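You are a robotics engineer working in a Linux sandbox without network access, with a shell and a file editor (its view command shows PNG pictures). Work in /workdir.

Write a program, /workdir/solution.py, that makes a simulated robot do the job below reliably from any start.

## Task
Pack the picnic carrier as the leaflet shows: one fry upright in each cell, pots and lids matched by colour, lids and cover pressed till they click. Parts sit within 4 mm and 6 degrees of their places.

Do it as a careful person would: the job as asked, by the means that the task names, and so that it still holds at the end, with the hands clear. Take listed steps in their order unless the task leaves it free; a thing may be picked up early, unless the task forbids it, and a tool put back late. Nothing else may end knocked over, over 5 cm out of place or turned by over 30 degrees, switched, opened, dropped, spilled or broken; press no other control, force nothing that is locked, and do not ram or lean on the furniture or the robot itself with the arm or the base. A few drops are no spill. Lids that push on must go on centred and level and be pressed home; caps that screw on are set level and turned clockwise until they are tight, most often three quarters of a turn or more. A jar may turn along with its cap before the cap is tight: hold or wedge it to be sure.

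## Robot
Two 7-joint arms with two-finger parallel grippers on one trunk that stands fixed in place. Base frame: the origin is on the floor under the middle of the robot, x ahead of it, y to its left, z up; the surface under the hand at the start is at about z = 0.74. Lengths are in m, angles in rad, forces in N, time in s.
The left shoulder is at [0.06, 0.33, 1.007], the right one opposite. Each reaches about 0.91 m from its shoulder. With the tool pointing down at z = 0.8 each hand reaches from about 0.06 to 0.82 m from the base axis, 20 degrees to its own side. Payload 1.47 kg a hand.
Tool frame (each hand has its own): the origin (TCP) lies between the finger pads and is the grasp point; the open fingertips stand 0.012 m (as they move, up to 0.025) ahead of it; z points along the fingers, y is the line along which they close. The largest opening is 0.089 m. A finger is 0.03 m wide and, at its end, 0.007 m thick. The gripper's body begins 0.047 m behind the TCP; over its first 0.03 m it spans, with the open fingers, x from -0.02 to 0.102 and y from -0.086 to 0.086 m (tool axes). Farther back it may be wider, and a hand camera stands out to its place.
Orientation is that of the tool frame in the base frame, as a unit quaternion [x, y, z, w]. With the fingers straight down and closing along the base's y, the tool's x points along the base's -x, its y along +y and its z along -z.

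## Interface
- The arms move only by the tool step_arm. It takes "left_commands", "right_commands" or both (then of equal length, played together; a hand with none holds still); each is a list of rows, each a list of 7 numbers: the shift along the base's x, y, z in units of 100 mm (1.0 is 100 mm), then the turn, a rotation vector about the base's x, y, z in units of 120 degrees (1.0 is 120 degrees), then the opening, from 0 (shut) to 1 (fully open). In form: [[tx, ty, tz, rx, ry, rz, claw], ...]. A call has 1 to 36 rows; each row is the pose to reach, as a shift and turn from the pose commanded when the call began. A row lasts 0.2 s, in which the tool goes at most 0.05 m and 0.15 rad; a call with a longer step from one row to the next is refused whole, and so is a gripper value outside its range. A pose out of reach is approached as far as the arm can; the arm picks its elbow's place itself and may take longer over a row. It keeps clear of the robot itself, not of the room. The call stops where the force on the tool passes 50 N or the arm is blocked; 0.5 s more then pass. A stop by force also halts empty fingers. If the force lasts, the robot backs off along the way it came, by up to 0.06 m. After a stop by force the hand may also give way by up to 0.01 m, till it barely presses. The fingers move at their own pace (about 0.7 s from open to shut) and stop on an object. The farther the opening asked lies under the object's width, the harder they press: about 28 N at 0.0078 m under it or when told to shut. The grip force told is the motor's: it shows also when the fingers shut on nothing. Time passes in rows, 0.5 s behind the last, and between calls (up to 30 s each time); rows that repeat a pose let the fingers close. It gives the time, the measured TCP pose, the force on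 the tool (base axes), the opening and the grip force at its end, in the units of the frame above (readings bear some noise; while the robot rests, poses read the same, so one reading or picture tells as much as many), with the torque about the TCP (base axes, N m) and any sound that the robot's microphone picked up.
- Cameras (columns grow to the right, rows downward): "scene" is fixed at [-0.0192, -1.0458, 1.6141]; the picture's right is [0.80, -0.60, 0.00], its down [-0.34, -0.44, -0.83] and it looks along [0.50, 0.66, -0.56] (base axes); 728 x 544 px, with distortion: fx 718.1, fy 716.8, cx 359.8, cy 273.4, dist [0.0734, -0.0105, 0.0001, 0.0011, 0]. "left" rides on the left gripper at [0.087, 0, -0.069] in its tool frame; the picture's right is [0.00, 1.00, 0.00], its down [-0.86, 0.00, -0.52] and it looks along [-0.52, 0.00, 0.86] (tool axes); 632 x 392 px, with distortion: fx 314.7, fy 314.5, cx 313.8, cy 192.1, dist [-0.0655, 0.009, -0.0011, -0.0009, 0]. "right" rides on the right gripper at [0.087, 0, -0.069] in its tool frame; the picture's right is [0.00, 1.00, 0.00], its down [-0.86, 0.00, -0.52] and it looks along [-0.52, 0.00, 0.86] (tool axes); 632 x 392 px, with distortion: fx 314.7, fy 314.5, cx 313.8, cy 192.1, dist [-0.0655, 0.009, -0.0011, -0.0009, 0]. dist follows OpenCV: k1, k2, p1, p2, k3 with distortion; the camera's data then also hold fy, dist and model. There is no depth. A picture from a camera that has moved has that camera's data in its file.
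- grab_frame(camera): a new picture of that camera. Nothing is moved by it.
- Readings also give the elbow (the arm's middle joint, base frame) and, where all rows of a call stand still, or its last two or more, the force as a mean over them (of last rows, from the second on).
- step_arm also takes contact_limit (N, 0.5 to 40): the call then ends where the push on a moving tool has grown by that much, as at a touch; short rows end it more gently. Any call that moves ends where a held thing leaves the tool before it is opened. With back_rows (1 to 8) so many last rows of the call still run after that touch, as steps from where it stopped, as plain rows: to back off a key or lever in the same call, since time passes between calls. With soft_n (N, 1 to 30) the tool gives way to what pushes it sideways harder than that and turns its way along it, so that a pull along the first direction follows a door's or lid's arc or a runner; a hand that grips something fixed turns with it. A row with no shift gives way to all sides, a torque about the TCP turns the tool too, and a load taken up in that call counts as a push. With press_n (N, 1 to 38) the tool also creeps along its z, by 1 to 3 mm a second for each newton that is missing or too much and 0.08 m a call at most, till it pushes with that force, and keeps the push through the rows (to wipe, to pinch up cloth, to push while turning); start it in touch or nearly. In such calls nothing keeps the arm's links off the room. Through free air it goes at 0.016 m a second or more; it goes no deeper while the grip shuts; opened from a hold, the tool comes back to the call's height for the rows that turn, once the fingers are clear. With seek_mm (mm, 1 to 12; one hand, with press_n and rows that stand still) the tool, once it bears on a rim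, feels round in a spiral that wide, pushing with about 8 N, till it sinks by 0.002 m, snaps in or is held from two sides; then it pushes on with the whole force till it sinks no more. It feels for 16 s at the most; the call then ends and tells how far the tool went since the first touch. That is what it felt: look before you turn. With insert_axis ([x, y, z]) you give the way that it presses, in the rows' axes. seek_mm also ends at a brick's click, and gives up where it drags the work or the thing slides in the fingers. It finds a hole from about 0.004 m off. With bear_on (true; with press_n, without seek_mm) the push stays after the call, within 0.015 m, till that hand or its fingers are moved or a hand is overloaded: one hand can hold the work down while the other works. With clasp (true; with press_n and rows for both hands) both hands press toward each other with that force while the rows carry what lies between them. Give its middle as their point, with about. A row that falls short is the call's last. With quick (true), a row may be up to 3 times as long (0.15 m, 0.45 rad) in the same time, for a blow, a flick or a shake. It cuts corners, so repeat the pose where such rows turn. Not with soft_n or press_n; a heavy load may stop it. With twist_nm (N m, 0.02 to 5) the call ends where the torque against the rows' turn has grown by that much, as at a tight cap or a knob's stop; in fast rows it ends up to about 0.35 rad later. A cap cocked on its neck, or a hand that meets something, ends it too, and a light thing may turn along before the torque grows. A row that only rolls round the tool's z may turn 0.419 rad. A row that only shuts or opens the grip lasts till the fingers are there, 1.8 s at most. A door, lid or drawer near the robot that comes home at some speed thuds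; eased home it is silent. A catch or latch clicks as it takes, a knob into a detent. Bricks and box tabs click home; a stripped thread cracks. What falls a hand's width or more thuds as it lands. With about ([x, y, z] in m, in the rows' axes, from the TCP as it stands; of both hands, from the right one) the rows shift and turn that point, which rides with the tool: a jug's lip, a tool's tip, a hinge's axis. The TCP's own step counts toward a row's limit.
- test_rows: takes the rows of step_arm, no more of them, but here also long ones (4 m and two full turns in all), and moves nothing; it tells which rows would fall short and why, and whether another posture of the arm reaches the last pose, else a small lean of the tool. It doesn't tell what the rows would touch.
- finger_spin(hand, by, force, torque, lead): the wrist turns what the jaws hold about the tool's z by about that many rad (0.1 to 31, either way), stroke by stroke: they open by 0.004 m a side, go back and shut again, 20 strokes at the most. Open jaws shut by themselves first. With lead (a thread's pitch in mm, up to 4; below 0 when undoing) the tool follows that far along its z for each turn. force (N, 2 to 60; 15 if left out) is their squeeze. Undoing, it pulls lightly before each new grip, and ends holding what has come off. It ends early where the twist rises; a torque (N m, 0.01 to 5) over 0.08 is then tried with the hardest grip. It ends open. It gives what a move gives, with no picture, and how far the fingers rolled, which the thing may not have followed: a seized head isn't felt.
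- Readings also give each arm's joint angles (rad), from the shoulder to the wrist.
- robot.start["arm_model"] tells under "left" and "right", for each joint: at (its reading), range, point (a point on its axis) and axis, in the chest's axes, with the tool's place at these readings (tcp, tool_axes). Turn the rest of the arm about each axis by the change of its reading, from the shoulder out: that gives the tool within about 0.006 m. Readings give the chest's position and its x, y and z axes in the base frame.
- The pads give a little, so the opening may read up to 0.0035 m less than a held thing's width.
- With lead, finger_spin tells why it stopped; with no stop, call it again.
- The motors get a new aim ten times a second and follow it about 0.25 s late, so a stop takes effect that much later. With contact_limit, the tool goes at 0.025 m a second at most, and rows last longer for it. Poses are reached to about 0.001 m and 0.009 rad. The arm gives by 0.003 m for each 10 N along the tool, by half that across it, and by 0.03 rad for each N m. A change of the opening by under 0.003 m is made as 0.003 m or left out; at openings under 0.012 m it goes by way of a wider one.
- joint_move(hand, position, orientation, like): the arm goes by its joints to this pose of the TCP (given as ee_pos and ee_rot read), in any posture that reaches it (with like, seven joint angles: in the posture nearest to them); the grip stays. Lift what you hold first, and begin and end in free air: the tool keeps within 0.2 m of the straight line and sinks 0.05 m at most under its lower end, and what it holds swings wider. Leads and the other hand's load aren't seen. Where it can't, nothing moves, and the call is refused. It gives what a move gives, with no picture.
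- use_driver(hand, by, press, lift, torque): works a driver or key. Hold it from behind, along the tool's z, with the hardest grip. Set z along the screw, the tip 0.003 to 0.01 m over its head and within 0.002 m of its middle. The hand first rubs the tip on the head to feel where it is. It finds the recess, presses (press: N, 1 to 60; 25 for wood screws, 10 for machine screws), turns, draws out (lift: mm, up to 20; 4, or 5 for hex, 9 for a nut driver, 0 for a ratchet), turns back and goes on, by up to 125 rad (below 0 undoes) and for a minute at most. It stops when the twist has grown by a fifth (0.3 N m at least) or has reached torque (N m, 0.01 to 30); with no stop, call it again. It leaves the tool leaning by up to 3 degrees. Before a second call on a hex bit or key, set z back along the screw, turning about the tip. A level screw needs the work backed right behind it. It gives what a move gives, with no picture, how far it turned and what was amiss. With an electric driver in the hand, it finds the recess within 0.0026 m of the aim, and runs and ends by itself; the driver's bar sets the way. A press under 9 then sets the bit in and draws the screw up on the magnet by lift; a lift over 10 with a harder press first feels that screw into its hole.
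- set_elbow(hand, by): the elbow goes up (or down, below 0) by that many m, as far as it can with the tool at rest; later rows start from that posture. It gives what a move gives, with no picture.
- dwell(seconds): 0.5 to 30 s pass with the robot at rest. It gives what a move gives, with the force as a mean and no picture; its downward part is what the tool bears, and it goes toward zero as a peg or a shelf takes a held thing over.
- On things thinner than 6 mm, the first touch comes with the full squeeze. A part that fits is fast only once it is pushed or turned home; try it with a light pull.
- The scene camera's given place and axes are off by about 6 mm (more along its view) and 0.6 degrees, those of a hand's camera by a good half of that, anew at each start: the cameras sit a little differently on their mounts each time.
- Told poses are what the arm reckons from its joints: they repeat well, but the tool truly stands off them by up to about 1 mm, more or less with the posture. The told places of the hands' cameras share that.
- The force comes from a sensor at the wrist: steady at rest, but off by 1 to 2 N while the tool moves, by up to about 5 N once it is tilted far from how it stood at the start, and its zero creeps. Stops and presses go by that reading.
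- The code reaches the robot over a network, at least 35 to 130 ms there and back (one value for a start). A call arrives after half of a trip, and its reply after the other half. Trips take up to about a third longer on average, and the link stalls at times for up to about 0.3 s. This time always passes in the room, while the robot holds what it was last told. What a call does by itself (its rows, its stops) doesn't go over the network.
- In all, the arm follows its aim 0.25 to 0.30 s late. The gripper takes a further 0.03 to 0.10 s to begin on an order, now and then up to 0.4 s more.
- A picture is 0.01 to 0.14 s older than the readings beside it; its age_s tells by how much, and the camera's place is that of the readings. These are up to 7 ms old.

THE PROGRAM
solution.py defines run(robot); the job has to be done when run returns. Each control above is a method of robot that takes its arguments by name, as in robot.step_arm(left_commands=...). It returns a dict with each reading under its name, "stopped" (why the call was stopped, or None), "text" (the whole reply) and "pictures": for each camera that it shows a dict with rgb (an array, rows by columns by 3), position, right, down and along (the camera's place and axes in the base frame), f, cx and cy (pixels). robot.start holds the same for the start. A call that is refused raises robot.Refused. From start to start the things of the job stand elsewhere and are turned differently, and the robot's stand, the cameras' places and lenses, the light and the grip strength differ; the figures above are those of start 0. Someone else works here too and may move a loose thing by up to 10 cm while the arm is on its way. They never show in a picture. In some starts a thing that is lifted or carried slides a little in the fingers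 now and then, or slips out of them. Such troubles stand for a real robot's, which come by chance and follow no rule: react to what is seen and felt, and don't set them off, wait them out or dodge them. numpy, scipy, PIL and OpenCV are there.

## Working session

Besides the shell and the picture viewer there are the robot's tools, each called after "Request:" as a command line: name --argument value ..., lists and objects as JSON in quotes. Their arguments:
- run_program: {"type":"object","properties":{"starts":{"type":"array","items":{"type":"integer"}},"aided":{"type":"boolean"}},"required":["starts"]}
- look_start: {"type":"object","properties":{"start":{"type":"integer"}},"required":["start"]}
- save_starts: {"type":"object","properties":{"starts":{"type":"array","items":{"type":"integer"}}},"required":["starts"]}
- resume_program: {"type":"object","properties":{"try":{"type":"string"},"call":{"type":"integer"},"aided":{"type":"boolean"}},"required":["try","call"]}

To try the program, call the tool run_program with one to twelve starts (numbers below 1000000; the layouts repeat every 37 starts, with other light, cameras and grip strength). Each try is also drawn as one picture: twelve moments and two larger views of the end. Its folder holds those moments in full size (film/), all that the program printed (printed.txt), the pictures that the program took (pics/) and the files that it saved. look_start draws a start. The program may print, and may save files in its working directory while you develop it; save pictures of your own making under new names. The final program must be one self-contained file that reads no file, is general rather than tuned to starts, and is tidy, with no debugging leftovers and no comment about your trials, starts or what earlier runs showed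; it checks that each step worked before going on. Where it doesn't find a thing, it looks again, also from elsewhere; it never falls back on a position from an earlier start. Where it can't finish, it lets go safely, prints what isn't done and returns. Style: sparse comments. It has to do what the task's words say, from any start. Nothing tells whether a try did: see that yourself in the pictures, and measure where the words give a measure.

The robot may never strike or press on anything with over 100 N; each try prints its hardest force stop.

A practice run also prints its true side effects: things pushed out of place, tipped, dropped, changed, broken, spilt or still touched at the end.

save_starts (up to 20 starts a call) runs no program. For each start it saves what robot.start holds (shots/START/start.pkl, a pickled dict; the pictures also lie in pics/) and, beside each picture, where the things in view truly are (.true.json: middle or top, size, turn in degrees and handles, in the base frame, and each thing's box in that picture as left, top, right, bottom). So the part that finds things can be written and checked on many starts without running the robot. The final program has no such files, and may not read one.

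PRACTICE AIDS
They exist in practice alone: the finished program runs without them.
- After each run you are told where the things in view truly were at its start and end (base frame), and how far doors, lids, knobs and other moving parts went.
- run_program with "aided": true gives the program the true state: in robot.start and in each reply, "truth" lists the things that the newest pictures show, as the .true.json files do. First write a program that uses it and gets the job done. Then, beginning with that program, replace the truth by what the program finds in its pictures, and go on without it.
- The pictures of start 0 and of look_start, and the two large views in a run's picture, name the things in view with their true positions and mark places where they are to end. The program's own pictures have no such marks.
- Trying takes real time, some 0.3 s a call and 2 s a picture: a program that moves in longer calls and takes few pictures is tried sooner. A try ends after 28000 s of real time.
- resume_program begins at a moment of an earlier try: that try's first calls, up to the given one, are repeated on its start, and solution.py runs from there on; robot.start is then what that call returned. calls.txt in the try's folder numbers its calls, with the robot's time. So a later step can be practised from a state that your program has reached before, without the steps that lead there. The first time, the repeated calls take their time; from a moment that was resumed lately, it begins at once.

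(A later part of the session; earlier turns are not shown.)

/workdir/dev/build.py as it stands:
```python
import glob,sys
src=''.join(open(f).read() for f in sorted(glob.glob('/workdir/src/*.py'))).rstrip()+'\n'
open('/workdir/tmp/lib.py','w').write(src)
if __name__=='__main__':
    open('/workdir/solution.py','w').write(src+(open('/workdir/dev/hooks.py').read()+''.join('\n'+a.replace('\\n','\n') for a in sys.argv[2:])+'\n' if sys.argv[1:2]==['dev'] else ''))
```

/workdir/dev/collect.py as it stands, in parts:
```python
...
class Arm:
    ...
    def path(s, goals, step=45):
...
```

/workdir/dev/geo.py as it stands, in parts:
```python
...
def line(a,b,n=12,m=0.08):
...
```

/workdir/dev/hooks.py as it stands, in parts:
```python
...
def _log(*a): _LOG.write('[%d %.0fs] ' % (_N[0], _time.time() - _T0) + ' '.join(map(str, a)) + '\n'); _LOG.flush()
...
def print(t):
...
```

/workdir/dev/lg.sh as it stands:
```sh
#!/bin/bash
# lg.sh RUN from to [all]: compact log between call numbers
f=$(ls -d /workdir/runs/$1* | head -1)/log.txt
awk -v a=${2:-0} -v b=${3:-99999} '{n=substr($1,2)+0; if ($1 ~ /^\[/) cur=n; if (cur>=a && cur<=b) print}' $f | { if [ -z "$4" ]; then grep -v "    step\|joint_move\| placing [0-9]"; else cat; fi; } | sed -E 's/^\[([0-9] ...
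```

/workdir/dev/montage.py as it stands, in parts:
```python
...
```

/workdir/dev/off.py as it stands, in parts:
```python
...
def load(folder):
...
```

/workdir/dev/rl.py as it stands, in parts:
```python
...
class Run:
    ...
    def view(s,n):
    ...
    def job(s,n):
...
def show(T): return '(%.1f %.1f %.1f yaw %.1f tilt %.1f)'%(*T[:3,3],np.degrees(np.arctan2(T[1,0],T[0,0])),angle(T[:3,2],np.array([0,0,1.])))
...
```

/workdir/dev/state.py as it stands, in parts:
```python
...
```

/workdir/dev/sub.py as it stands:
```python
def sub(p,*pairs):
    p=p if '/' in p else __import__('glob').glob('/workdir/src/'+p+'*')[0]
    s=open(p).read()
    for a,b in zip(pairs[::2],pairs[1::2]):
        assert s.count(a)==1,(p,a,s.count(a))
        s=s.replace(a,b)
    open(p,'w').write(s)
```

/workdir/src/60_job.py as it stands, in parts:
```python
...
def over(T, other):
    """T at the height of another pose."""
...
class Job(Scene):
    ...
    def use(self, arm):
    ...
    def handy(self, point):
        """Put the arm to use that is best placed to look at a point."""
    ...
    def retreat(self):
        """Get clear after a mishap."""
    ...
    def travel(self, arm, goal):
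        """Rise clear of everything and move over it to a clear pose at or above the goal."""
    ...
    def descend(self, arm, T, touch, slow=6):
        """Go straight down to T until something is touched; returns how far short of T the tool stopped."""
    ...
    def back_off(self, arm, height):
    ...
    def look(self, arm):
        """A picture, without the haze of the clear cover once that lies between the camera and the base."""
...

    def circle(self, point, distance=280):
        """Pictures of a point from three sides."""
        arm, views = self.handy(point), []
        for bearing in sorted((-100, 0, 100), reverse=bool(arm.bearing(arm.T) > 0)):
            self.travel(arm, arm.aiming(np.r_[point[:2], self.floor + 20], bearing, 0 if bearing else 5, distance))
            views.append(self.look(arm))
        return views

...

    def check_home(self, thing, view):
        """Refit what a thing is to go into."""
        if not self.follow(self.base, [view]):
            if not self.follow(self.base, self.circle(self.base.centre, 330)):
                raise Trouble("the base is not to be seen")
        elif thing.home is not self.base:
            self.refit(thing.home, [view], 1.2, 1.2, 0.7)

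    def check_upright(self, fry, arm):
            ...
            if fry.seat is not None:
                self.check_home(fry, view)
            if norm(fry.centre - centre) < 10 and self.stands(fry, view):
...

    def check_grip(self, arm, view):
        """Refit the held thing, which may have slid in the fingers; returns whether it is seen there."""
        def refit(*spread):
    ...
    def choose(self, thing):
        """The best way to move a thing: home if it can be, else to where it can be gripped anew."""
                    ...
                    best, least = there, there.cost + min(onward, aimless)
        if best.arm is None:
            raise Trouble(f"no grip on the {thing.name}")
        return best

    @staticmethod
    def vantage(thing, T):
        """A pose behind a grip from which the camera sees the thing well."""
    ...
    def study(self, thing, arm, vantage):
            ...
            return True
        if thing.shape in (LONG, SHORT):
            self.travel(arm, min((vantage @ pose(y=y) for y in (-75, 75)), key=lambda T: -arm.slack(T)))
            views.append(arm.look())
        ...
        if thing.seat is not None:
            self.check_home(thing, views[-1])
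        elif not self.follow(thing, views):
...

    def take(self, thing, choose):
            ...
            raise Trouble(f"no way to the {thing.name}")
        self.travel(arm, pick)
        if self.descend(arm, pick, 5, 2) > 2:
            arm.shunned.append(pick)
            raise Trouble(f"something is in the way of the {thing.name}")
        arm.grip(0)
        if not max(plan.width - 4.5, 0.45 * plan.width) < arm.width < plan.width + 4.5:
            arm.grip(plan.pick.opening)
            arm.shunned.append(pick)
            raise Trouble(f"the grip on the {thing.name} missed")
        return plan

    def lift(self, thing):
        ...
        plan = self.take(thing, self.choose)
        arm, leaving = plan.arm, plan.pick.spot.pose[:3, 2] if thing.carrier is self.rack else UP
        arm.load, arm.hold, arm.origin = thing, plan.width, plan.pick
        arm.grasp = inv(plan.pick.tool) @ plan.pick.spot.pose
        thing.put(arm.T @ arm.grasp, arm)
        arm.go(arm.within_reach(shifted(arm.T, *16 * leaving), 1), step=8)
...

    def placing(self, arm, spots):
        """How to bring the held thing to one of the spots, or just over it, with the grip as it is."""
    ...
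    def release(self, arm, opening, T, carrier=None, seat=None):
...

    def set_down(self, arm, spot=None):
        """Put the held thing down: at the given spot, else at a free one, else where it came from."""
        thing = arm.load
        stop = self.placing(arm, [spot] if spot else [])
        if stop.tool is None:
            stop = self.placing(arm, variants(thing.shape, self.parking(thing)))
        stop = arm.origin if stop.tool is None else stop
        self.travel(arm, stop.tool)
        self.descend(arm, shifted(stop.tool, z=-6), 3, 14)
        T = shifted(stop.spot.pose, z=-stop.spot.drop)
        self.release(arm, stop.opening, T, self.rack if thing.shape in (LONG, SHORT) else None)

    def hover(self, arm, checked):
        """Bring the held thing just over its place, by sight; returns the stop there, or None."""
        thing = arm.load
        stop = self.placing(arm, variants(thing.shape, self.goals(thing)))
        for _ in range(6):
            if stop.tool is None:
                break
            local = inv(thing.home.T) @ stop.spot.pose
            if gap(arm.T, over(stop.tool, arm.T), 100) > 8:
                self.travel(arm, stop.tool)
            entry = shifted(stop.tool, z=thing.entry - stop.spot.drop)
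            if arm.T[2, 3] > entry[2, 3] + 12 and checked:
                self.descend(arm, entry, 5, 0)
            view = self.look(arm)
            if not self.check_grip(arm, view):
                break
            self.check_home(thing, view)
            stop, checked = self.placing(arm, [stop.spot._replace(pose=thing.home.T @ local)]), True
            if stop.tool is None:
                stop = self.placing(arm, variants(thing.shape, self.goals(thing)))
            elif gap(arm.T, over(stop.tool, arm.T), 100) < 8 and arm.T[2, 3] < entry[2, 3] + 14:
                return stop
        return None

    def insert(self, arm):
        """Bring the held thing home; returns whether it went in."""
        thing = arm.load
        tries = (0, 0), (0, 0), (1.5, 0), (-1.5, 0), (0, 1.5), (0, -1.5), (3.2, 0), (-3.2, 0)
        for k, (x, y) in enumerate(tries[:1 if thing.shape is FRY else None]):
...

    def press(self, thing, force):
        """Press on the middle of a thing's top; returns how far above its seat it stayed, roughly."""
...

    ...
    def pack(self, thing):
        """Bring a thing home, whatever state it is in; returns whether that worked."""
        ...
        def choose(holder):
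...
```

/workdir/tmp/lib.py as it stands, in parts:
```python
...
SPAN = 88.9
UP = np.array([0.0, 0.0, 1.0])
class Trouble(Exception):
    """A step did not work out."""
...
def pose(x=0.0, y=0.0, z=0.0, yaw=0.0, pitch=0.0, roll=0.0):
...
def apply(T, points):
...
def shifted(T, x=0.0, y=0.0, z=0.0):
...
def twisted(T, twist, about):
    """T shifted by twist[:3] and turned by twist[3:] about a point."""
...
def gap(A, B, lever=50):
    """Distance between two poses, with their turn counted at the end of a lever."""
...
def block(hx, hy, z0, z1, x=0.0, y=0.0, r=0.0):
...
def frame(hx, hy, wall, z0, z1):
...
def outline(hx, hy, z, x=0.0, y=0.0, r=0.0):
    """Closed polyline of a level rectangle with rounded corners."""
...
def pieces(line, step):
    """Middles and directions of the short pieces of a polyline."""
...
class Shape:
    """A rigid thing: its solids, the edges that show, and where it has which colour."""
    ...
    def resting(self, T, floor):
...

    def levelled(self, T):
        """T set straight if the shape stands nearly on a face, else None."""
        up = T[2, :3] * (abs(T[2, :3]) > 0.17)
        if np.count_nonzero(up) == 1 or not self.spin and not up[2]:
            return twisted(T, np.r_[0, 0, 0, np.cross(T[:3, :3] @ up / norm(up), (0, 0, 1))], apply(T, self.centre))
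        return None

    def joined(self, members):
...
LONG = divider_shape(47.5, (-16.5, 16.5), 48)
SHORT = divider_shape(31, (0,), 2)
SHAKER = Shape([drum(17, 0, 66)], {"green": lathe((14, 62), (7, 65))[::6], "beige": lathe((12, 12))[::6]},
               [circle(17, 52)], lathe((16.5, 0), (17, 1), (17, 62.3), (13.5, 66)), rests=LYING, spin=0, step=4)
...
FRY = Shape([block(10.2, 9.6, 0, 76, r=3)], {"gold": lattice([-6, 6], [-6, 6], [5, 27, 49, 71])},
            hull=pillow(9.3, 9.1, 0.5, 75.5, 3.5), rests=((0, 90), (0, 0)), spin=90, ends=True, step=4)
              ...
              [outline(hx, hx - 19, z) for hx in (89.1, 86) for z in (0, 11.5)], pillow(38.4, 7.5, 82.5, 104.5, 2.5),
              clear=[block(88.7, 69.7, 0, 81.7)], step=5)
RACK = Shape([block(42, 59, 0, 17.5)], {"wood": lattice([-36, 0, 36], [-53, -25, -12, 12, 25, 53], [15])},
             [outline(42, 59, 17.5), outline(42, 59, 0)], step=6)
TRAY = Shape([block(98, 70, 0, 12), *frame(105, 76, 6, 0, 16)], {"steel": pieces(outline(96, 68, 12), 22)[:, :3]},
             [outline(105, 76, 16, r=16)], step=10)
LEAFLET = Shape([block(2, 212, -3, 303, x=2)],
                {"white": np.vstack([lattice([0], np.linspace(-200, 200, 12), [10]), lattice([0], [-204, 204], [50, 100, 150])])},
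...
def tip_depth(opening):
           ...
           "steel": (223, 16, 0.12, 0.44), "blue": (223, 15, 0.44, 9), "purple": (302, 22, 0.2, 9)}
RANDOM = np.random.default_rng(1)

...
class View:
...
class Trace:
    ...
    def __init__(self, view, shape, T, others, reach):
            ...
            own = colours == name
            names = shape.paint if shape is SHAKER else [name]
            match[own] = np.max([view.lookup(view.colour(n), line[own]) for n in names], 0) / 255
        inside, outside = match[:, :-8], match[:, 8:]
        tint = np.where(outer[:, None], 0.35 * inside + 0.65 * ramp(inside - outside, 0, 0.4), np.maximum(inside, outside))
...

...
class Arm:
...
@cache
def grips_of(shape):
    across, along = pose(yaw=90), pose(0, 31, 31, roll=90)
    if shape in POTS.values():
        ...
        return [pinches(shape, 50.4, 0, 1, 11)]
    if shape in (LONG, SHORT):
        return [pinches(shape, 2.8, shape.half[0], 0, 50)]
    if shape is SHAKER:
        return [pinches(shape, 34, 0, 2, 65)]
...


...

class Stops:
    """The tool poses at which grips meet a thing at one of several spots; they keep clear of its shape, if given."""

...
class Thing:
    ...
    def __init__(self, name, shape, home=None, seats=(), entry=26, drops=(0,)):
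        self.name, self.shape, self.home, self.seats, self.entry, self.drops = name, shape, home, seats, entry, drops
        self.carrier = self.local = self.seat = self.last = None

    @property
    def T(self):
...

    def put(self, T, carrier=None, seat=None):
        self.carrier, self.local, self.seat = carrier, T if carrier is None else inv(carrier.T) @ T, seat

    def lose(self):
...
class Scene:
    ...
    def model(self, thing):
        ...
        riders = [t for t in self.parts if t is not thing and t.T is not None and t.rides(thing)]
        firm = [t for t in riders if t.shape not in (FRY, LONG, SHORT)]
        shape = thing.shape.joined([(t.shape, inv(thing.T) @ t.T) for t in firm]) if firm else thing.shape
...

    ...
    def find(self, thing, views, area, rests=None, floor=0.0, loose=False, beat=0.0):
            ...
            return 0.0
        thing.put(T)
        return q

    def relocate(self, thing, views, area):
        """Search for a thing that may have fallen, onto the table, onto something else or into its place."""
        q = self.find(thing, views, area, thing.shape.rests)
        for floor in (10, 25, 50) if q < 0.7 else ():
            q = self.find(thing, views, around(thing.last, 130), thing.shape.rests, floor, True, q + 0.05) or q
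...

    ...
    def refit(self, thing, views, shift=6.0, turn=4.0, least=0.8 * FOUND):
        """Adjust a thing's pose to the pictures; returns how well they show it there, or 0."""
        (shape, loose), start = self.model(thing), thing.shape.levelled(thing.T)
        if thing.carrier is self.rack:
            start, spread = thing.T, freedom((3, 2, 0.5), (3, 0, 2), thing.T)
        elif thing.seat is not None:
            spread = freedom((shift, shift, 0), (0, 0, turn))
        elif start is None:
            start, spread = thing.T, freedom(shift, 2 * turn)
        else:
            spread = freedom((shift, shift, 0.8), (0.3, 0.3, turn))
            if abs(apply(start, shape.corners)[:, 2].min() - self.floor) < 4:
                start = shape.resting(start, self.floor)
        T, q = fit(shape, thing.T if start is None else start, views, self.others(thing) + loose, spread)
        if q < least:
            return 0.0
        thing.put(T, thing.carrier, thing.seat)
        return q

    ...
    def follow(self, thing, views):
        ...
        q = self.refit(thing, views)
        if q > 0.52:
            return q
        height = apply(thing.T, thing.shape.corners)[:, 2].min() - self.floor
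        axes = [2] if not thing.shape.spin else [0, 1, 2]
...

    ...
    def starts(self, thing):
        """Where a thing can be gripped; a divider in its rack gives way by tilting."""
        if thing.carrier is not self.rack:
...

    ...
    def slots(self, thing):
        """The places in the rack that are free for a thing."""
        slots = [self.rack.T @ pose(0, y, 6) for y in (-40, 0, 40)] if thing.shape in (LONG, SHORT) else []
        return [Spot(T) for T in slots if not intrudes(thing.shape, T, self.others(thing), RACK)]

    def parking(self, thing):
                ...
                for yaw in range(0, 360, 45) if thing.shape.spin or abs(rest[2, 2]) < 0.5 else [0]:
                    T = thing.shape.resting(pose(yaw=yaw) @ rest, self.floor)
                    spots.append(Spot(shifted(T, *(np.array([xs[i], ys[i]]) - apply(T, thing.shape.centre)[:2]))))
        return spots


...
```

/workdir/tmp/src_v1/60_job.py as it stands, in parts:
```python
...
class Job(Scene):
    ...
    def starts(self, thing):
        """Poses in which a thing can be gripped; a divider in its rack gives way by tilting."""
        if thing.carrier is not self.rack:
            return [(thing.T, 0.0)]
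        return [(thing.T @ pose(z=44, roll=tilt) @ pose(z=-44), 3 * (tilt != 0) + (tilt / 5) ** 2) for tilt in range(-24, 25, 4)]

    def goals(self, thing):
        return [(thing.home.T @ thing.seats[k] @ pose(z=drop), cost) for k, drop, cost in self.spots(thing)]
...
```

View /workdir/tmp/o.png

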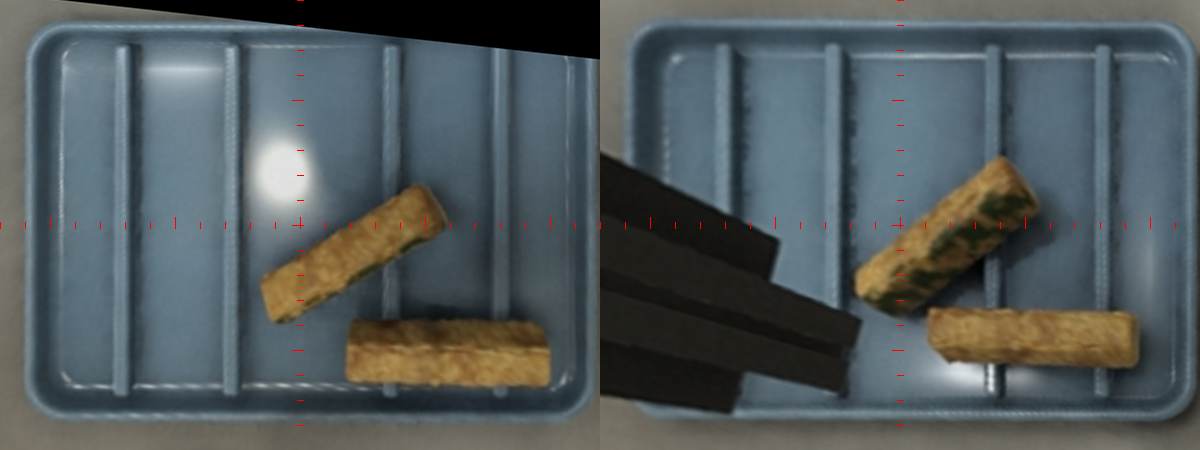

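```bash
cd /workdir && cat > tmp/t7.py <<'EOF'
import sys; sys.path.insert(0,'/workdir/dev')
from rl import *
R=Run('017_start0'); j=R.job(484); T=j.tray.T; V=[R.view(n) for n in (478,481,484)]
oth=[o for o in j.others(j.tray)]+[(FRY,f.T) for f in j.fries if f.T is not None and f.carrier is j.tray]
def tray(hx,hy,z,zr):
    rails=[(x+s,) for x in (-75.8,-31.8,31.8,75.8) for s in (-2.6,2.6)]
    return Shape([block(hx-9,hy-9,0,3)],{"steel": pieces(outline(96, 68, 6), 22)[:, :3]},[outline(hx,hy,z,r=18)]+[[(x,-68,zr),(x,68,zr)] for x, in rails],step=10)
res=[]
for hx in (110,112,114):
  for hy in (78,80,82):
    for z in (10,12,14,16,18):
        U,q=fit(tray(hx,hy,z,12),T,V,oth,freedom((6,6,0),(0,0,2))); res.append((q,hx,hy,z,show(U)))
for r in sorted(res)[::-1][:6]: print(r)
f=next(f for f in j.fries if f.T is None); f.last=np.array([666.,305,800])
st=[FRY.resting(r,j.floor+10) for r in FRY.rests]
print(j.floor,[show(h) for h in hunches(FRY,V,j.others(f),around(f.last,130),st,6,j.bare)])
EOF
python tmp/t7.py
```

```text
(np.float64(0.8779698623564505), 110, 78, 14, '(664.3 378.2 740.2 yaw 14.7 tilt 0.0)')
(np.float64(0.8441729296240706), 114, 78, 14, '(664.4 378.1 740.2 yaw 14.7 tilt 0.0)')
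(np.float64(0.8434395844966713), 114, 78, 12, '(664.2 378.8 740.2 yaw 14.7 tilt 0.0)')
(np.float64(0.8248100117349417), 110, 78, 12, '(664.1 379.2 740.2 yaw 14.6 tilt 0.0)')
(np.float64(0.8201123157609467), 114, 78, 10, '(663.9 379.7 740.2 yaw 14.6 tilt 0.0)')
(np.float64(0.8195539796059264), 114, 80, 10, '(663.6 380.9 740.2 yaw 14.7 tilt 0.0)')
740.265155705464 ['(657.1 348.1 759.9 yaw 135.0 tilt 90.0)', '(669.5 339.9 759.9 yaw 157.5 tilt 90.0)', '(657.5 323.9 759.9 yaw 157.5 tilt 90.0)', '(677.5 359.9 759.9 yaw 157.5 tilt 90.0)', '(664.9 376.5 759.9 yaw 112.5 tilt 90.0)', '(648.9 356.5 759.9 yaw 112.5 tilt 90.0)']
```

```bash
cd /workdir && cat > tmp/t8.py <<'EOF'
import sys; sys.path.insert(0,'/workdir/dev')
from rl import *
from collections import defaultdict
def tray(hx,hy,z,zr=12,r=18):
    rails=[(x+s,) for x in (-75.8,-31.8,31.8,75.8) for s in (-2.6,2.6)]
    return Shape([block(hx-9,hy-9,0,3)],{"steel": pieces(outline(96, 68, 6), 22)[:, :3]},[outline(hx,hy,z,r=r)]+[[(x,-68,zr),(x,68,zr)] for x, in rails],step=10)
S=defaultdict(list)
for s in (0,5,13,7,22):
    R=Run('017_start%d'%s); ns=[f['n'] for f in R.fits if f['shape']=='TRAY' and f['who']=='refit']
    ns=sorted(set(ns))[-6:]; V=[R.view(n) for n in ns]+[R.view(n) for n in sorted(R.meta)[:3]]; T=[T for n,_,T in R.meta[ns[-1]]['things'] if n=='tray'][0]
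    U,q=fit(tray(114,80,13),T,V,[],freedom((8,8,0),(0,0,3))); U,q=fit(tray(114,80,13),U,V,[],freedom((4,4,0),(0,0,2))); print(s,q,(U-T)[:2,3],len(V))
    for hx in (112,113,114,115):
      for hy in (78,79,80,81,82):
        for z in (10,12,14): S[hx,hy,z].append(quality(tray(hx,hy,z),U,V,[]))
for k,v in sorted(S.items(),key=lambda kv:-np.mean(kv[1]))[:8]: print(k,np.round(np.array(v)*100))
EOF
time python tmp/t8.py
```

```text
0 0.6557262955410456 [3.3 3.8] 5
5 0.6196393730143374 [4.7 1.7] 5
13 0.6051120002244212 [-2.7  6.5] 5Traceback (most recent call last):
  File "/workdir/tmp/t8.py", line 10, in <module>
    ns=sorted(set(ns))[-6:]; V=[R.view(n) for n in ns]+[R.view(n) for n in sorted(R.meta)[:3]]; T=[T for n,_,T in R.meta[ns[-1]]['things'] if n=='tray'][0]
                                                                                                                         ~~^^^^
IndexError: list index out of range

real	0m4.491s
user	0m5.468s
sys	0m0.128s
```

```bash
cd /workdir && python - <<'EOF'
s=open('tmp/t8.py').read()
s=s.replace("""ns=[f['n'] for f in R.fits if f['shape']=='TRAY' and f['who']=='refit']
    ns=sorted(set(ns))[-6:]; V=[R.view(n) for n in ns]+[R.view(n) for n in sorted(R.meta)[:3]];""","""ns=[f['n'] for f in R.fits if f['shape']=='FRY' and f['who']=='refit']
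    ns=sorted(set(ns))[:7]; V=[R.view(n) for n in ns]+[R.view(n) for n in sorted(R.meta)[:2]];""")
open('tmp/t8.py','w').write(s)
EOF
time python tmp/t8.py
```

```text
0 0.6088179541399789 [3.2 3.3] 7
5 0.6319298314853743 [9.1 5.3] 9
13 0.6466123170540968 [-3.7  6.3] 9
7 0.6390936338564662 [4.2 0.5] 9
22 0.5809247656966086 [ 3.4 -0.3] 9
(114, 80, 12) [61. 63. 63. 66. 59.]
(113, 79, 14) [58. 62. 60. 65. 58.]
(114, 79, 14) [59. 61. 61. 63. 56.]
(113, 80, 12) [59. 61. 61. 64. 56.]
(113, 80, 14) [58. 59. 62. 61. 56.]
(115, 80, 12) [59. 58. 58. 62. 57.]
(112, 80, 10) [59. 58. 60. 60. 56.]
(114, 80, 10) [58. 59. 58. 61. 56.]
real	0m10.505s
user	0m12.662s
sys	0m0.192s
```

```bash
cd /workdir && cp -r src tmp/src_017 && python - <<'EOF'
import sys; sys.path.insert(0,'dev')
from sub import sub
sub('10','''TRAY = Shape([block(98, 70, 0, 12), *frame(105, 76, 6, 0, 16)], {"steel": pieces(outline(96, 68, 12), 22)[:, :3]},
             [outline(105, 76, 16, r=16)], step=10)
''','''RAILS = -75.8, -31.8, 31.8, 75.8
TRAY = Shape([block(105, 71, 0, 2), *frame(114, 80, 8, 0, 12.5), *(block(3.5, 70, 0, 12.5, x) for x in RAILS)],
             {"steel": pieces(outline(109, 75, 12.5), 22)[:, :3]},
             [outline(114, 80, 12.5, r=18), *([(x + s, -68, 12), (x + s, 68, 12)] for x in RAILS for s in (-2.6, 2.6))],
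             step=10)
''','''              clear=[block(88.7, 69.7, 0, 81.7)], step=5)''','''              clear=[block(88.7, 69.7, 0, 81.7)], rests=((0, 0), (0, 90), (90, 0)), step=5)''')
sub('20','''RANDOM = np''','''BLENDS = {"gold": ("gold", "green"), "green": ("green", "beige")}
RANDOM = np''','''            names = shape.paint if shape is SHAKER else [name]
            match[own] = np.max([view.lookup(view.colour(n), line[own]) for n in names], 0) / 255
''','''            match[own] = np.max([view.lookup(view.colour(n), line[own]) for n in BLENDS.get(name, [name])], 0) / 255
''')
sub('40','''@cache
def grips_of''','''def nips(width, half, at):
    """Grips with the very tips on two edges of a plate that lies in the xy plane of the frame at."""
    ways = list(product((0, 180), (-60, -45, -30, 30, 45, 60), np.linspace(8 - half, half - 8, 7)))
    tools = [at @ pose(pitch=side) @ pose(x, 0, -0.2, pitch=lean) @ pose(15 * np.sign(lean), 0, -tip_depth(width))
             for side, lean, x in ways]
    return Grips(width, np.array(tools), np.array([9 + (x / 25) ** 2 for _, _, x in ways]))


@cache
def grips_of''','''    if shape in (LONG, SHORT):
        return [pinches(shape, 2.8, shape.half[0], 0, 50)]
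''','''    if shape in DIVIDERS:
        ends = [nips(62, 25, pose(z=25, roll=90) @ across)] if shape is SHORT else []
        return [pinches(shape, 2.8, shape.half[0], 0, 50), nips(50, shape.half[0], pose(z=25, roll=90)), *ends]
''')
sub('10','''SHAKER = Shape''','''DIVIDERS = LONG, SHORT
SHAKER = Shape''')
sub('50','''        self.carrier = self.local = self.seat = self.last = None
''','''        self.carrier = self.local = self.seat = self.last = None
        self.askew = False
''','''    def put(self, T, carrier=None, seat=None):
        self.carrier, self.local, self.seat = carrier, T if carrier is None else inv(carrier.T) @ T, seat
''','''    def put(self, T, carrier=None, seat=None, askew=False):
        self.local = T if carrier is None else inv(carrier.T) @ T
        self.carrier, self.seat, self.askew = carrier, seat, askew
''','''        thing.put(T)
        return q

    def relocate''','''        thing.put(T, askew=loose)
        return q

    def relocate''',
'''        for floor in (10, 25, 50) if q < 0.7 else ():''','''        for floor in (8, 22, 38, 54, 75) if q < 0.7 else ():''',
'''        (shape, loose), start = self.model(thing), thing.shape.levelled(thing.T)
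        if thing.carrier is self.rack:
            start, spread = thing.T, freedom((3, 2, 0.5), (3, 0, 2), thing.T)
        elif thing.seat is not None:
            spread = freedom((shift, shift, 0), (0, 0, turn))
        elif start is None:
            start, spread = thing.T, freedom(shift, 2 * turn)
        else:
            spread = freedom((shift, shift, 0.8), (0.3, 0.3, turn))
            if abs(apply(start, shape.corners)[:, 2].min() - self.floor) < 4:
                start = shape.resting(start, self.floor)
        T, q = fit(shape, thing.T if start is None else start, views, self.others(thing) + loose, spread)
        if q < least:
            return 0.0
        thing.put(T, thing.carrier, thing.seat)
''','''        (shape, loose), start = self.model(thing), thing.shape.levelled(thing.T)
        if thing.carrier is self.rack:
            start, spread = thing.T, freedom((3, 2, 0.5), (3, 0, 2), self.rack.T)
        elif thing.seat is not None:
            spread = freedom((shift, shift, 0), (0, 0, turn))
        elif thing.askew:
            start, spread = thing.T, freedom(shift, 2 * turn)
        else:
            spread = freedom((shift, shift, 0.8), (0.3, 0.3, turn))
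            if abs(apply(start, shape.corners)[:, 2].min() - self.floor) < 4:
                start = shape.resting(start, self.floor)
        T, q = fit(shape, start, views, self.others(thing) + loose, spread)
        if q < least:
            return 0.0
        thing.put(T, thing.carrier, thing.seat, thing.askew)
''','''        if q > 0.52:
            return q
        height''','''        if q > 0.52 or thing.askew:
            return q
        height''',
'''        if thing.carrier is not self.rack:
            return [Spot(thing.T)]
        return [Spot(thing.T @ pose(z=44, roll=tilt) @ pose(z=-44), 3 * (tilt != 0) + (tilt / 5) ** 2)
                for tilt in range(-24, 25, 4)]
''','''        T = thing.T
        if thing.carrier is self.rack and T[2, 2] > 0.9:
            return [Spot(T @ pose(z=44, roll=tilt) @ pose(z=-44), 3 * (tilt != 0) + (tilt / 5) ** 2)
                    for tilt in range(-24, 25, 4)]
        if thing.shape is FRY and thing.askew:
            return [Spot(T), Spot(T @ pose(yaw=-np.degrees(np.arctan2(T[2, 0], T[2, 1]))))]
        return [Spot(T)]
''','''        """Where a thing can be gripped; a divider in its rack gives way by tilting."""''','''        """Where a thing can be gripped; a divider in its rack gives way by tilting, a fallen fry by rolling."""''',
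'''        slots = [self.rack.T @ pose(0, y, 6) for y in (-40, 0, 40)] if thing.shape in (LONG, SHORT) else []
        return [Spot(T) for T in slots if not intrudes(thing.shape, T, self.others(thing), RACK)]
''','''        free = [y for y in (-40, 0, 40) if thing.shape in DIVIDERS
                and not intrudes(LONG, self.rack.T @ pose(0, y, 6), self.others(thing), RACK)]
        return [Spot(self.rack.T @ thing.shape.set_at(pose(pitch=pitch), 0, y, 6), abs(pitch) / 45)
                for y in free for pitch in (0, 90, 180)]
''','''        if thing.shape in (LONG, SHORT):
            return self.slots''','''        if thing.shape in DIVIDERS:
            return self.slots''','''                    T = thing.shape.resting(pose(yaw=yaw) @ rest, self.floor)
                    spots.append(Spot(shifted(T, *(np.array([xs[i], ys[i]]) - apply(T, thing.shape.centre)[:2]))))
''','''                    spots.append(Spot(thing.shape.set_at(pose(yaw=yaw) @ rest, xs[i], ys[i], self.floor)))
''','t.shape not in (FRY, LONG, SHORT)','t.shape not in (FRY, *DIVIDERS)')
sub('10','''    def levelled(self, T):
        """T set straight if the shape stands nearly on a face, else None."""
        up = T[2, :3] * (abs(T[2, :3]) > 0.17)
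        if np.count_nonzero(up) == 1 or not self.spin and not up[2]:
            return twisted(T, np.r_[0, 0, 0, np.cross(T[:3, :3] @ up / norm(up), (0, 0, 1))], apply(T, self.centre))
        return None
''','''    def set_at(self, T, x, y, floor):
        return self.resting(shifted(T, *((x, y) - apply(T, self.centre)[:2])), floor)

    def levelled(self, T):
        """T set straight on the face that the shape stands on."""
        up = T[2, :3] * (abs(T[2, :3]) > 0.17)
        return twisted(T, np.r_[0, 0, 0, np.cross(T[:3, :3] @ up / norm(up), (0, 0, 1))], apply(T, self.centre))
''')
sub('60','''    def circle(self, point, distance=280):
        """Pictures of a point from three sides."""
        arm, views = self.handy(point), []
        for bearing in sorted((-100, 0, 100), reverse=bool(arm.bearing(arm.T) > 0)):
            self.travel(arm, arm.aiming(np.r_[point[:2], self.floor + 20], bearing, 0 if bearing else 5, distance))
''','''    def circle(self, point, distance=280, arm=None):
        """Pictures of a point from three sides."""
        arm, views = arm or self.handy(point), []
        for bearing in sorted((-100, 0, 100), reverse=bool(arm.bearing(arm.T) > 0)):
            self.travel(arm, arm.aiming(np.r_[point[:2], self.floor + 20], bearing, 0 if bearing else 5, distance))
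            if not arm.load and arm.wish < SPAN:
                arm.grip(SPAN)
''','''        if thing.shape in (LONG, SHORT):
            self.travel(arm, min(''','''        if thing.askew:
            views += self.circle(thing.centre, 200, arm)
        elif thing.carrier is self.rack:
            self.travel(arm, min(''',
'''        self.travel(arm, pick)
        if self.descend(arm, pick, 5, 2) > 2:
            arm.shunned.append(pick)
            raise Trouble(f"something is in the way of the {thing.name}")
        arm.grip(0)
''','''        self.travel(arm, pick)
        if self.descend(arm, pick, 5, 2) > 2:
            arm.shunned.append(pick)
            raise Trouble(f"something is in the way of the {thing.name}")
        if thing.shape in DIVIDERS and plan.width > 10:
            # Feel for what it lies on, and leave room for the tips to advance as they close.
            self.descend(arm, shifted(pick, z=-9), 2, 9)
            self.back_off(arm, (tip_depth(arm.width) - tip_depth(plan.width)) * pick[2, 2] - 0.7)
        arm.grip(0)
''','''        arm, leaving = plan.arm, plan.pick.spot.pose[:3, 2] if thing.carrier is self.rack else UP
        arm.load, arm.hold, arm.origin = thing, plan.width, plan.pick
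        arm.grasp = inv(plan.pick.tool) @ plan.pick.spot.pose
''','''        arm, start = plan.arm, plan.pick.spot.pose
        leaving = start[:3, 2] if thing.carrier is self.rack and start[2, 2] > 0.9 else UP
        arm.load, arm.hold, arm.origin = thing, plan.width, plan.pick
        arm.grasp = inv(over(plan.pick.tool, arm.T)) @ start
''')
s=open('src/60_job.py').read()
a=s.index('    def set_down('); b=s.index('    def press(')
s=s[:a]+'''    def set_down(self, arm, spot=None):
        """Put the held thing down: at the given spot, else at a free one, else where it came from."""
        thing = arm.load
        choices = [[spot] if spot else [], variants(thing.shape, self.parking(thing))]
        if thing.shape in DIVIDERS:
            if any(self.insert(arm, self.rack, spots, 17) for spots in choices):
                return
            choices = []
        stops = (self.placing(arm, spots) for spots in choices)
        stop = next((stop for stop in stops if stop.tool is not None), arm.origin)
        self.travel(arm, stop.tool)
        self.descend(arm, shifted(stop.tool, z=-6), 3, 14)
        self.release(arm, stop.opening, shifted(stop.spot.pose, z=-stop.spot.drop))
        if stop is arm.origin:
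            thing.lose()

    def hover(self, arm, home, spots, entry, checked):
        """Bring the held thing just over one of the spots in a home's frame, by sight; returns the stop, or None."""
        thing = arm.load
        stop = self.placing(arm, carried(home.T, spots))
        for _ in range(6):
            if stop.tool is None:
                break
            chosen = carried(inv(home.T), [stop.spot])
            if gap(arm.T, over(stop.tool, arm.T), 100) > 8:
                self.travel(arm, stop.tool)
            low = shifted(stop.tool, z=entry - stop.spot.drop)
            if arm.T[2, 3] > low[2, 3] + 12 and checked:
                self.descend(arm, low, 5, 0)
            view = self.look(arm)
            if not self.check_grip(arm, view):
                break
            self.check_home(home, view)
            stop, checked = self.placing(arm, carried(home.T, chosen)), True
            if stop.tool is None:
                stop = self.placing(arm, carried(home.T, spots))
            elif gap(arm.T, over(stop.tool, arm.T), 100) < 8 and arm.T[2, 3] < low[2, 3] + 14:
                return stop
        return None

    def insert(self, arm, home, spots, entry):
        """Put the held thing into a home, starting from a height over one of the spots; returns whether it went in."""
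        thing, spots = arm.load, carried(inv(home.T), spots)
        tries = (0, 0), (0, 0), (1.5, 0), (-1.5, 0), (0, 1.5), (0, -1.5), (3.2, 0), (-3.2, 0)
        if home is self.rack:
            tries = [(0, y) for y in (0, 0, 1.5, -1.5, 3, -3)]
        for k, (x, y) in enumerate(tries[:1 if thing.shape is FRY else None]):
            if (stop := self.hover(arm, home, spots, entry, k > 0)) is None:
                break
            across, drop = (home.T if home is self.rack else stop.tool)[:2, 1], stop.spot.drop
            target = shifted(stop.tool, *(y * across + x * across[::-1] * (-1, 1)), -3)
            short = self.descend(arm, target, 4) - 3
            if short + drop < np.clip(entry - 15, 7, 30) or short < 2:
                self.release(arm, stop.opening, shifted(stop.spot.pose, z=-drop), home, stop.spot.seat)
                return True
            self.back_off(arm, max(entry - drop - short, 6))
        return False

    def move(self, thing):
        """Carry a thing home, or to where it can be gripped anew; returns whether it is home."""
        spot = None if thing.carrier in self.arms else self.lift(thing)
        self.use(thing.carrier)
        for arm in self.arms:
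            arm.clicks = 0
        if spot and spot.seat is None:
            self.set_down(self.active, spot)
        elif not self.insert(self.active, thing.home, variants(thing.shape, self.goals(thing)), thing.entry):
            self.set_down(self.active)
        return thing.seat is not None

'''+s[b:]
open('src/60_job.py','w').write(s)
sub('60','''    def check_home(self, thing, view):
        """Refit what a thing is to go into."""
        if not self.follow(self.base, [view]):
            if not self.follow(self.base, self.circle(self.base.centre, 330)):
                raise Trouble("the base is not to be seen")
        elif thing.home is not self.base:
            self.refit(thing.home, [view], 1.2, 1.2, 0.7)
''','''    def check_home(self, home, view):
        """Refit what a thing is to go into."""
        whole = self.base if home.rides(self.base) else home
        if not self.follow(whole, [view]):
            if not self.follow(whole, self.circle(whole.centre, 330)):
                raise Trouble(f"the {whole.name} is not to be seen")
        elif home is not whole:
            self.refit(home, [view], 1.2, 1.2, 0.7)
''','self.check_home(fry, view)','self.check_home(fry.home, view)','self.check_home(thing, views[-1])','self.check_home(thing.home, views[-1])','''        self.check_home(thing, view)
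        if self.refit''','''        self.check_home(thing.home, view)
        if self.refit''',
'''        if best.arm is None:
            raise Trouble(f"no grip on the {thing.name}")
        return best
''','''        if best.arm is None:
            if thing.seat is None:
                thing.lose()
            raise Trouble(f"no grip on the {thing.name}")
        return best
''')
sub('40','''class Stops:''','''def carried(T, spots):
    return [spot._replace(pose=T @ spot.pose) for spot in spots]


class Stops:''')
EOF
cat >> dev/hooks.py <<'EOF'
# ---- drop injection (practice only): INJECT = {name part: probability}
INJECT = {}; _RNG = np.random.default_rng(int(abs(_time.time() * 1000)) % 100000); _DONE = {}; ROWS = (6, 30); ONCE = 1
_lift = Job.lift
def lift(s, thing):
    spot = _lift(s, thing); a = thing.carrier; a._left = None
    p = next((v for k, v in INJECT.items() if k in thing.name), 0)
    if _DONE.get(id(thing), 0) < 1:
        _DONE[id(thing)] = 1
        if _RNG.random() < p: a._left = int(_RNG.integers(*ROWS)) - 5
    return spot
Job.lift = lift
_play = Arm.play
def play(s, poses, **o):
    left = getattr(s, '_left', None)
    if s.load and left is not None:
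        if o: left = 0; poses = [s.aim] * 3
        if left < len(poses):
            s._left = None; poses = (list(poses) + poses[-1:] * 3)[:left + 3]; c = s.commands(poses)
            for r in list(c.values())[0][left:]: r[6] = min(1.0, (s.width + 9) / SPAN)
            _log('INJECT', s.load.name, 'row', left); r = s.robot.step_arm(**c); thing, s.load = s.load, None; s.read(r); s.load = thing; s.aim = s.T
            return _play(s, [s.aim] * 2)
        s._left -= len(poses)
    return _play(s, poses, **o)
Arm.play = play
def GO_ON(limit=5):
    global MAX_TROUBLE
    MAX_TROUBLE = 999; pack = Job.pack; pr = globals()['print']
    class Skip(Exception): pass
    def p(s, t):
        n0 = len(_TROUBLES)
        def pr2(x):
            pr(x)
            if len(_TROUBLES) - n0 > limit: raise Skip()
        if t.home.T is None or t.home is not s.base and t.home.seat is None or getattr(t, '_failed', 0): return True
        globals()['print'] = pr2
        try: ok = pack(s, t)
        except Skip: ok = False
        except Exception: _log(_tb.format_exc()); ok = False
        globals()['print'] = pr
        if not ok:
            _log('FAILED', t.name); t._failed = 1; s.retreat()
            for a in s.arms:
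                if a.load: a.load.lose(); a.load = None; a.grip(SPAN)
        return True
    Job.pack = p; st = Job.straighten
    Job.straighten = lambda s, f: f.seat is None or st(s, f) or True
    dn = Job.draw_near; Job.draw_near = lambda s: s.holder.seat is not None and dn(s)
EOF
python dev/build.py dev && cat > tmp/t9.py <<'EOF'
import sys; sys.path.insert(0,'/workdir/dev')
from rl import *
import time
for r in sorted(glob.glob('/workdir/runs/01[67]_*')):
    R=Run(r); ns=sorted(R.meta); V=[R.view(n) for n in ns[:8]]; j=R.job(ns[19]); old=[f.centre for f in j.fries]; T0=j.tray.T
    for f in j.fries+[j.tray]: f.put(None)
    t=time.time(); q=j.find(j.tray,V,WORKSPACE); qs=[j.find(f,V,around(j.tray.centre,115),floor=12.5) for f in j.fries]
    print(r[-11:],'%.2f'%q,(j.tray.T-T0)[:2,3],np.round(np.array(qs)*100),max(min(norm(f.centre-o) for o in old) for f in j.fries if f.T is not None).round(1),'%.1fs'%(time.time()-t))
R=Run('017_start0'); j=R.job(484); V=[R.view(n) for n in (478,481,484)]; j.refit(j.tray,V)
f=next(f for f in j.fries if f.T is None); f.last=np.array([666.,305,800]); t=time.time(); print(j.relocate(f,V,around(f.last,190)),f.centre,show(f.T),f.askew,time.time()-t)
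p=j.choose(f); print(p.cost,p.place.spot.seat)
EOF
python tmp/t9.py
```

```text
/016_start0 0.54 [3.4 0.7] [78. 74. 79. 68. 65. 64.] 1.2 4.9s
016_start13 0.69 [-4.6  1.5] [87. 89. 83. 88. 89. 90.] 0.3 1.8s
016_start18 0.55 [ 3.8 -4.3] [82. 83. 80. 85. 80. 76.] 1.1 2.1s
016_start22 0.60 [ 3.5 -0.5] [87. 79. 83. 80. 75. 83.] 0.5 1.7s
016_start26 0.65 [4.2 0.2] [86. 87. 88. 84. 75. 74.] 0.3 4.2s
/016_start3 0.67 [4.5 1.1] [77. 74. 85. 73. 67. 69.] 0.5 4.8s
016_start34 0.60 [-3.1  1.1] [83. 86. 89. 86. 85. 74.] 0.6 2.3s
/016_start5 0.64 [4.7 0.1] [84. 86. 82. 86. 75. 74.] 0.6 3.4s
/016_start7 0.66 [4.6 1.2] [76. 75. 84. 74. 70. 67.] 0.6 4.8s
/016_start8 0.71 [4.4 1.7] [90. 90. 85. 90. 83. 90.] 0.6 2.3s
/017_start0 0.64 [4.1 1.3] [87. 87. 81. 88. 73. 65.] 0.4 4.3s
017_start12 0.55 [4.1 0.7] [84. 84. 81. 75. 79. 83.] 0.3 3.3s
017_start13 0.59 [-3.9  4.4] [85. 76. 77. 89. 81. 79.] 1.2 2.4s
017_start22 0.61 [ 3.6 -0.3] [87. 85. 84. 85. 82. 88.] 0.8 2.7s
017_start36 0.64 [-4.9  1.3] [84. 84. 74. 74. 71. 68.] 1.5 4.2s
/017_start5 0.63 [ 4.8 -0. ] [86. 85. 80. 79. 77. 89.] 0.5 3.0s
/017_start7 0.65 [4.4 1.1] [85. 84. 86. 90. 74. 71.] 0.9 4.6s
/017_start8 0.70 [4.5 1.8] [88. 88. 85. 85. 90. 90.] 0.7 2.4s
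0.7579789171533292 [682.9 373.1 758. ] (658.0 344.8 752.8 yaw 137.8 tilt 82.2) True 5.560688257217407
10.865707368289426 5
```

```bash
cd /workdir && python - <<'EOF'
import sys; sys.path.insert(0,'dev')
from sub import sub
sub('10','''RAILS = -75.8, -31.8, 31.8, 75.8
TRAY = Shape([block(105, 71, 0, 2), *frame(114, 80, 8, 0, 12.5), *(block(3.5, 70, 0, 12.5, x) for x in RAILS)],
             {"steel": pieces(outline(109, 75, 12.5), 22)[:, :3]},
             [outline(114, 80, 12.5, r=18), *([(x + s, -68, 12), (x + s, 68, 12)] for x in RAILS for s in (-2.6, 2.6))],
             step=10)
''','''TRAY = Shape([block(105, 71, 0, 2), *frame(114, 80, 8, 0, 12.5), *(block(3.5, 70, 0, 12.5, x) for x in (-76, -32, 32, 76))],
             {"steel": pieces(outline(105, 71, 10), 22)[:, :3]}, [outline(114, 80, 12.5, r=18)], step=10)
''')
EOF
python tmp/t9.py | cut -c1-40; grep -n "PACK" runs/017_start5/log.txt | sed -n 17,26p
```

```text
/016_start0 0.65 [8.  1.9] [78. 74. 78. 
016_start13 0.88 [-4.3  1.5] [87. 89. 83
016_start18 0.71 [ 8.8 -0.6] [76. 81. 84
016_start22 0.78 [ 3.7 -0.5] [87. 79. 83
016_start26 0.85 [4.  0.2] [86. 87. 88. 
/016_start3 0.85 [4.6 1. ] [77. 73. 84. 
016_start34 0.82 [-2.9  1.1] [83. 86. 89
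/016_start5 0.83 [5.1 0. ] [83. 82. 86. 
/016_start7 0.84 [4.8 1.2] [77. 76. 84. 
/016_start8 0.89 [4.5 1.8] [90. 90. 86. 
/017_start0 0.85 [4.4 1.4] [81. 87. 87. 
017_start12 0.67 [4.3 0.7] [84. 84. 82. 
017_start13 0.71 [-3.9  4.4] [76. 86. 78
017_start22 0.81 [ 3.6 -0.3] [87. 85. 84
017_start36 0.81 [-4.7  1.3] [84. 84. 74
/017_start5 0.75 [ 8.9 -0.6] [80. 80. 85
/017_start7 0.84 [4.5 1.2] [85. 86. 84. 
/017_start8 0.88 [4.7 1.9] [88. 88. 85. 
0.7604079555286425 [682.8 373.1 757.8] (
10.781475698647569 5
326:[240 359s] PACK holder (455.7 177.3 739.6 yaw 86.4 tilt 0.0)
358:[261 392s] PACKED holder True 32.6s
360:[261 392s] PACK long divider (649.0 200.7 745.6 yaw -92.1 tilt 0.0)
392:[284 429s] PACKED long divider True 36.7s
393:[284 429s] PACK short divider (608.8 202.3 745.5 yaw -92.1 tilt 0.0)
430:[311 468s] PACKED short divider True 39.3s
431:[311 468s] PACK short divider (570.1 203.7 745.5 yaw -92.4 tilt 0.0)
468:[337 630s] PACKED short divider True 161.9s
469:[337 630s] PACK fry (589.2 317.2 761.6 yaw 84.9 tilt 90.0)
500:[356 662s] PACKED fry True 32.2s
```

```bash
cd /workdir && python - <<'EOF'
import sys; sys.path.insert(0,'dev')
from sub import sub
sub('10','''TRAY = Shape([block(105, 71, 0, 2), *frame(114, 80, 8, 0, 12.5), *(block(3.5, 70, 0, 12.5, x) for x in (-76, -32, 32, 76))],
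             {"steel": pieces(outline(105, 71, 10), 22)[:, :3]}, [outline(114, 80, 12.5, r=18)], step=10)
''','''RAILS = -75.8, -31.8, 31.8, 75.8
TRAY = Shape([block(105, 71, 0, 2), *frame(114, 80, 8, 0, 12.5), *(block(3.5, 70, 0, 12.5, x) for x in RAILS)],
             {"steel": pieces(outline(105, 71, 10), 22)[:, :3]},
             [outline(114, 80, 12.5, r=18), *([(x + s, 15, 12), (x + s, 60, 12)] for x in RAILS for s in (-2.6, 2.6))],
             step=10)
''')
EOF
python tmp/t9.py | cut -c1-28 | paste - - - ; python dev/res.py 017_start5 261 'INJECT={"divider":1}; ROWS=(19,22); STOP_AFTER="fry"; MAX_TROUBLE=9\n_p0=Job.pack\ndef _p1(s,t):\n    if t.shape is FRY: raise _Abort()\n    return _p0(s,t)\nJob.pack=_p1'
```

```text
/016_start0 0.63 [3.5 0.7] [	016_start13 0.74 [-4.5  1.5]	016_start18 0.63 [ 4.  -0.4]
016_start22 0.67 [ 3.6 -0.5]	016_start26 0.74 [4.1 0.1] [	/016_start3 0.75 [4.5 1. ] [
016_start34 0.74 [-3.1  1.1]	/016_start5 0.71 [4.9 0.1] [	/016_start7 0.75 [4.7 1.2] [
/016_start8 0.81 [4.4 1.8] [	/017_start0 0.73 [4.3 1.4] [	017_start12 0.60 [4.1 0.7] [
017_start13 0.62 [-3.9  4.4]	017_start22 0.68 [ 3.7 -0.3]	017_start36 0.71 [-4.8  1.2]
/017_start5 0.71 [ 4.9 -0. ]	/017_start7 0.74 [4.5 1.1] [	/017_start8 0.80 [4.6 1.9] [
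0.7669837284363059 [683.2 37	10.296865724544027 5	
resume at call 260 right None
```

Request:
resume_program --try "017_start5" --call 260 --aided true

```text
start 5: the program ran to its end; ended at 628 s after 97 calls; force stops 0; side effects: none; picture: runs/018_start5/film.png
truly, at the start (base frame, m): carrier base middle [0.523, 0.013, 0.754], turned 19.0 degrees; mayonnaise pot middle [0.646, -0.154, 0.761], turned -72.0 degrees; horseradish pot middle [0.557, -0.277, 0.761], turned -35.0 degrees; mustard pot middle [0.58, -0.172, 0.761], turned -94.0 degrees; ice pack middle [0.459, 0.31, 0.771], turned 1.0 degrees; parmesan shaker middle [0.671, 0.012, 0.773], turned -22.0 degrees; fry holder middle [0.456, 0.178, 0.765], turned -94.0 degrees; long divider middle [0.648, 0.201, 0.771], turned -92.0 degrees; short divider middle [0.608, 0.202, 0.771], turned -92.0 degrees; short divider middle [0.568, 0.204, 0.771], turned -92.0 degrees; zucchini fry middle [0.643, 0.41, 0.762], turned -94.0 degrees; zucchini fry middle [0.638, 0.369, 0.762], turned -101.0 degrees; zucchini fry middle [0.632, 0.319, 0.762], turned -95.0 degrees; zucchini fry middle [0.751, 0.399, 0.762], turned -99.0 degrees; zucchini fry middle [0.744, 0.349, 0.762], turned -93.0 degrees; zucchini fry middle [0.739, 0.306, 0.762], turned -97.0 degrees
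truly, at the end (base frame, m): carrier base middle [0.528, 0.017, 0.754], turned 18.0 degrees; mayonnaise pot middle [0.464, 0.035, 0.767], turned -55.0 degrees; horseradish pot middle [0.516, 0.053, 0.767], turned -17.0 degrees; mustard pot middle [0.568, 0.07, 0.767], turned -76.0 degrees; ice pack middle [0.58, 0.03, 0.777], turned 18.0 degrees; parmesan shaker middle [0.592, -0.004, 0.779], turned -19.0 degrees; fry holder middle [0.509, -0.019, 0.771], turned -161.0 degrees; long divider middle [0.657, 0.122, 0.741], turned 12.0 degrees; short divider middle [0.608, 0.203, 0.771], turned -92.0 degrees; short divider middle [0.568, 0.204, 0.771], turned -92.0 degrees; zucchini fry middle [0.643, 0.41, 0.762], turned -94.0 degrees; zucchini fry middle [0.638, 0.369, 0.762], turned -101.0 degrees; zucchini fry middle [0.632, 0.319, 0.762], turned -95.0 degrees; zucchini fry middle [0.751, 0.399, 0.762], turned -99.0 degrees; zucchini fry middle [0.744, 0.349, 0.762], turned -93.0 degrees; zucchini fry middle [0.739, 0.306, 0.762], turned -97.0 degrees
276 the long divider left the fingers
287 no grip on the long divider
297 no grip on the long divider
307 no grip on the long divider
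317 no grip on the long divider
327 no grip on the long divider
337 no grip on the long divider
347 no grip on the long divider
357 no grip on the long divider
```

```bash
cd /workdir && dev/lg.sh 018_start5 270 298 | head -30; python dev/rl.py 018_start5 3 420 281:LONG 284:LONG 287:LONG
```

```text
271 descend short -0.1
272 took w 2.6 q [0.1 0.6 0.1 1.7 -0.1 0.9 -1.3]
274 INJECT long divider row 10
276 TROUBLE the long divider left the fingers
277 RECOVER long divider
287 refit BASE q 0.84 d [0 0.2 -0.1] err [-0.1 -0.2 -0.5]
287 refit RACK q 0.79 d [-1.7 0.4 0] 
287 search LONG 3 1 q 0.77 (651.2 146.5 741.1 yaw 12.1 tilt 90.0)
287 RECOVERED (651.2 146.5 741.1 yaw 12.1 tilt 90.0)
287 TROUBLE no grip on the long divider
288 RECOVER long divider
297 refit BASE q 0.86 d [0 0.4 0] err [0 0.2 -0.5]
297 refit RACK q 0.83 d [0 -0.1 0.1] 
297 search LONG 3 1 q 0.75 (652.0 146.8 741.1 yaw 11.5 tilt 90.0)
297 RECOVERED (652.0 146.8 741.1 yaw 11.5 tilt 90.0)
297 TROUBLE no grip on the long divider
298 RECOVER long divider
```

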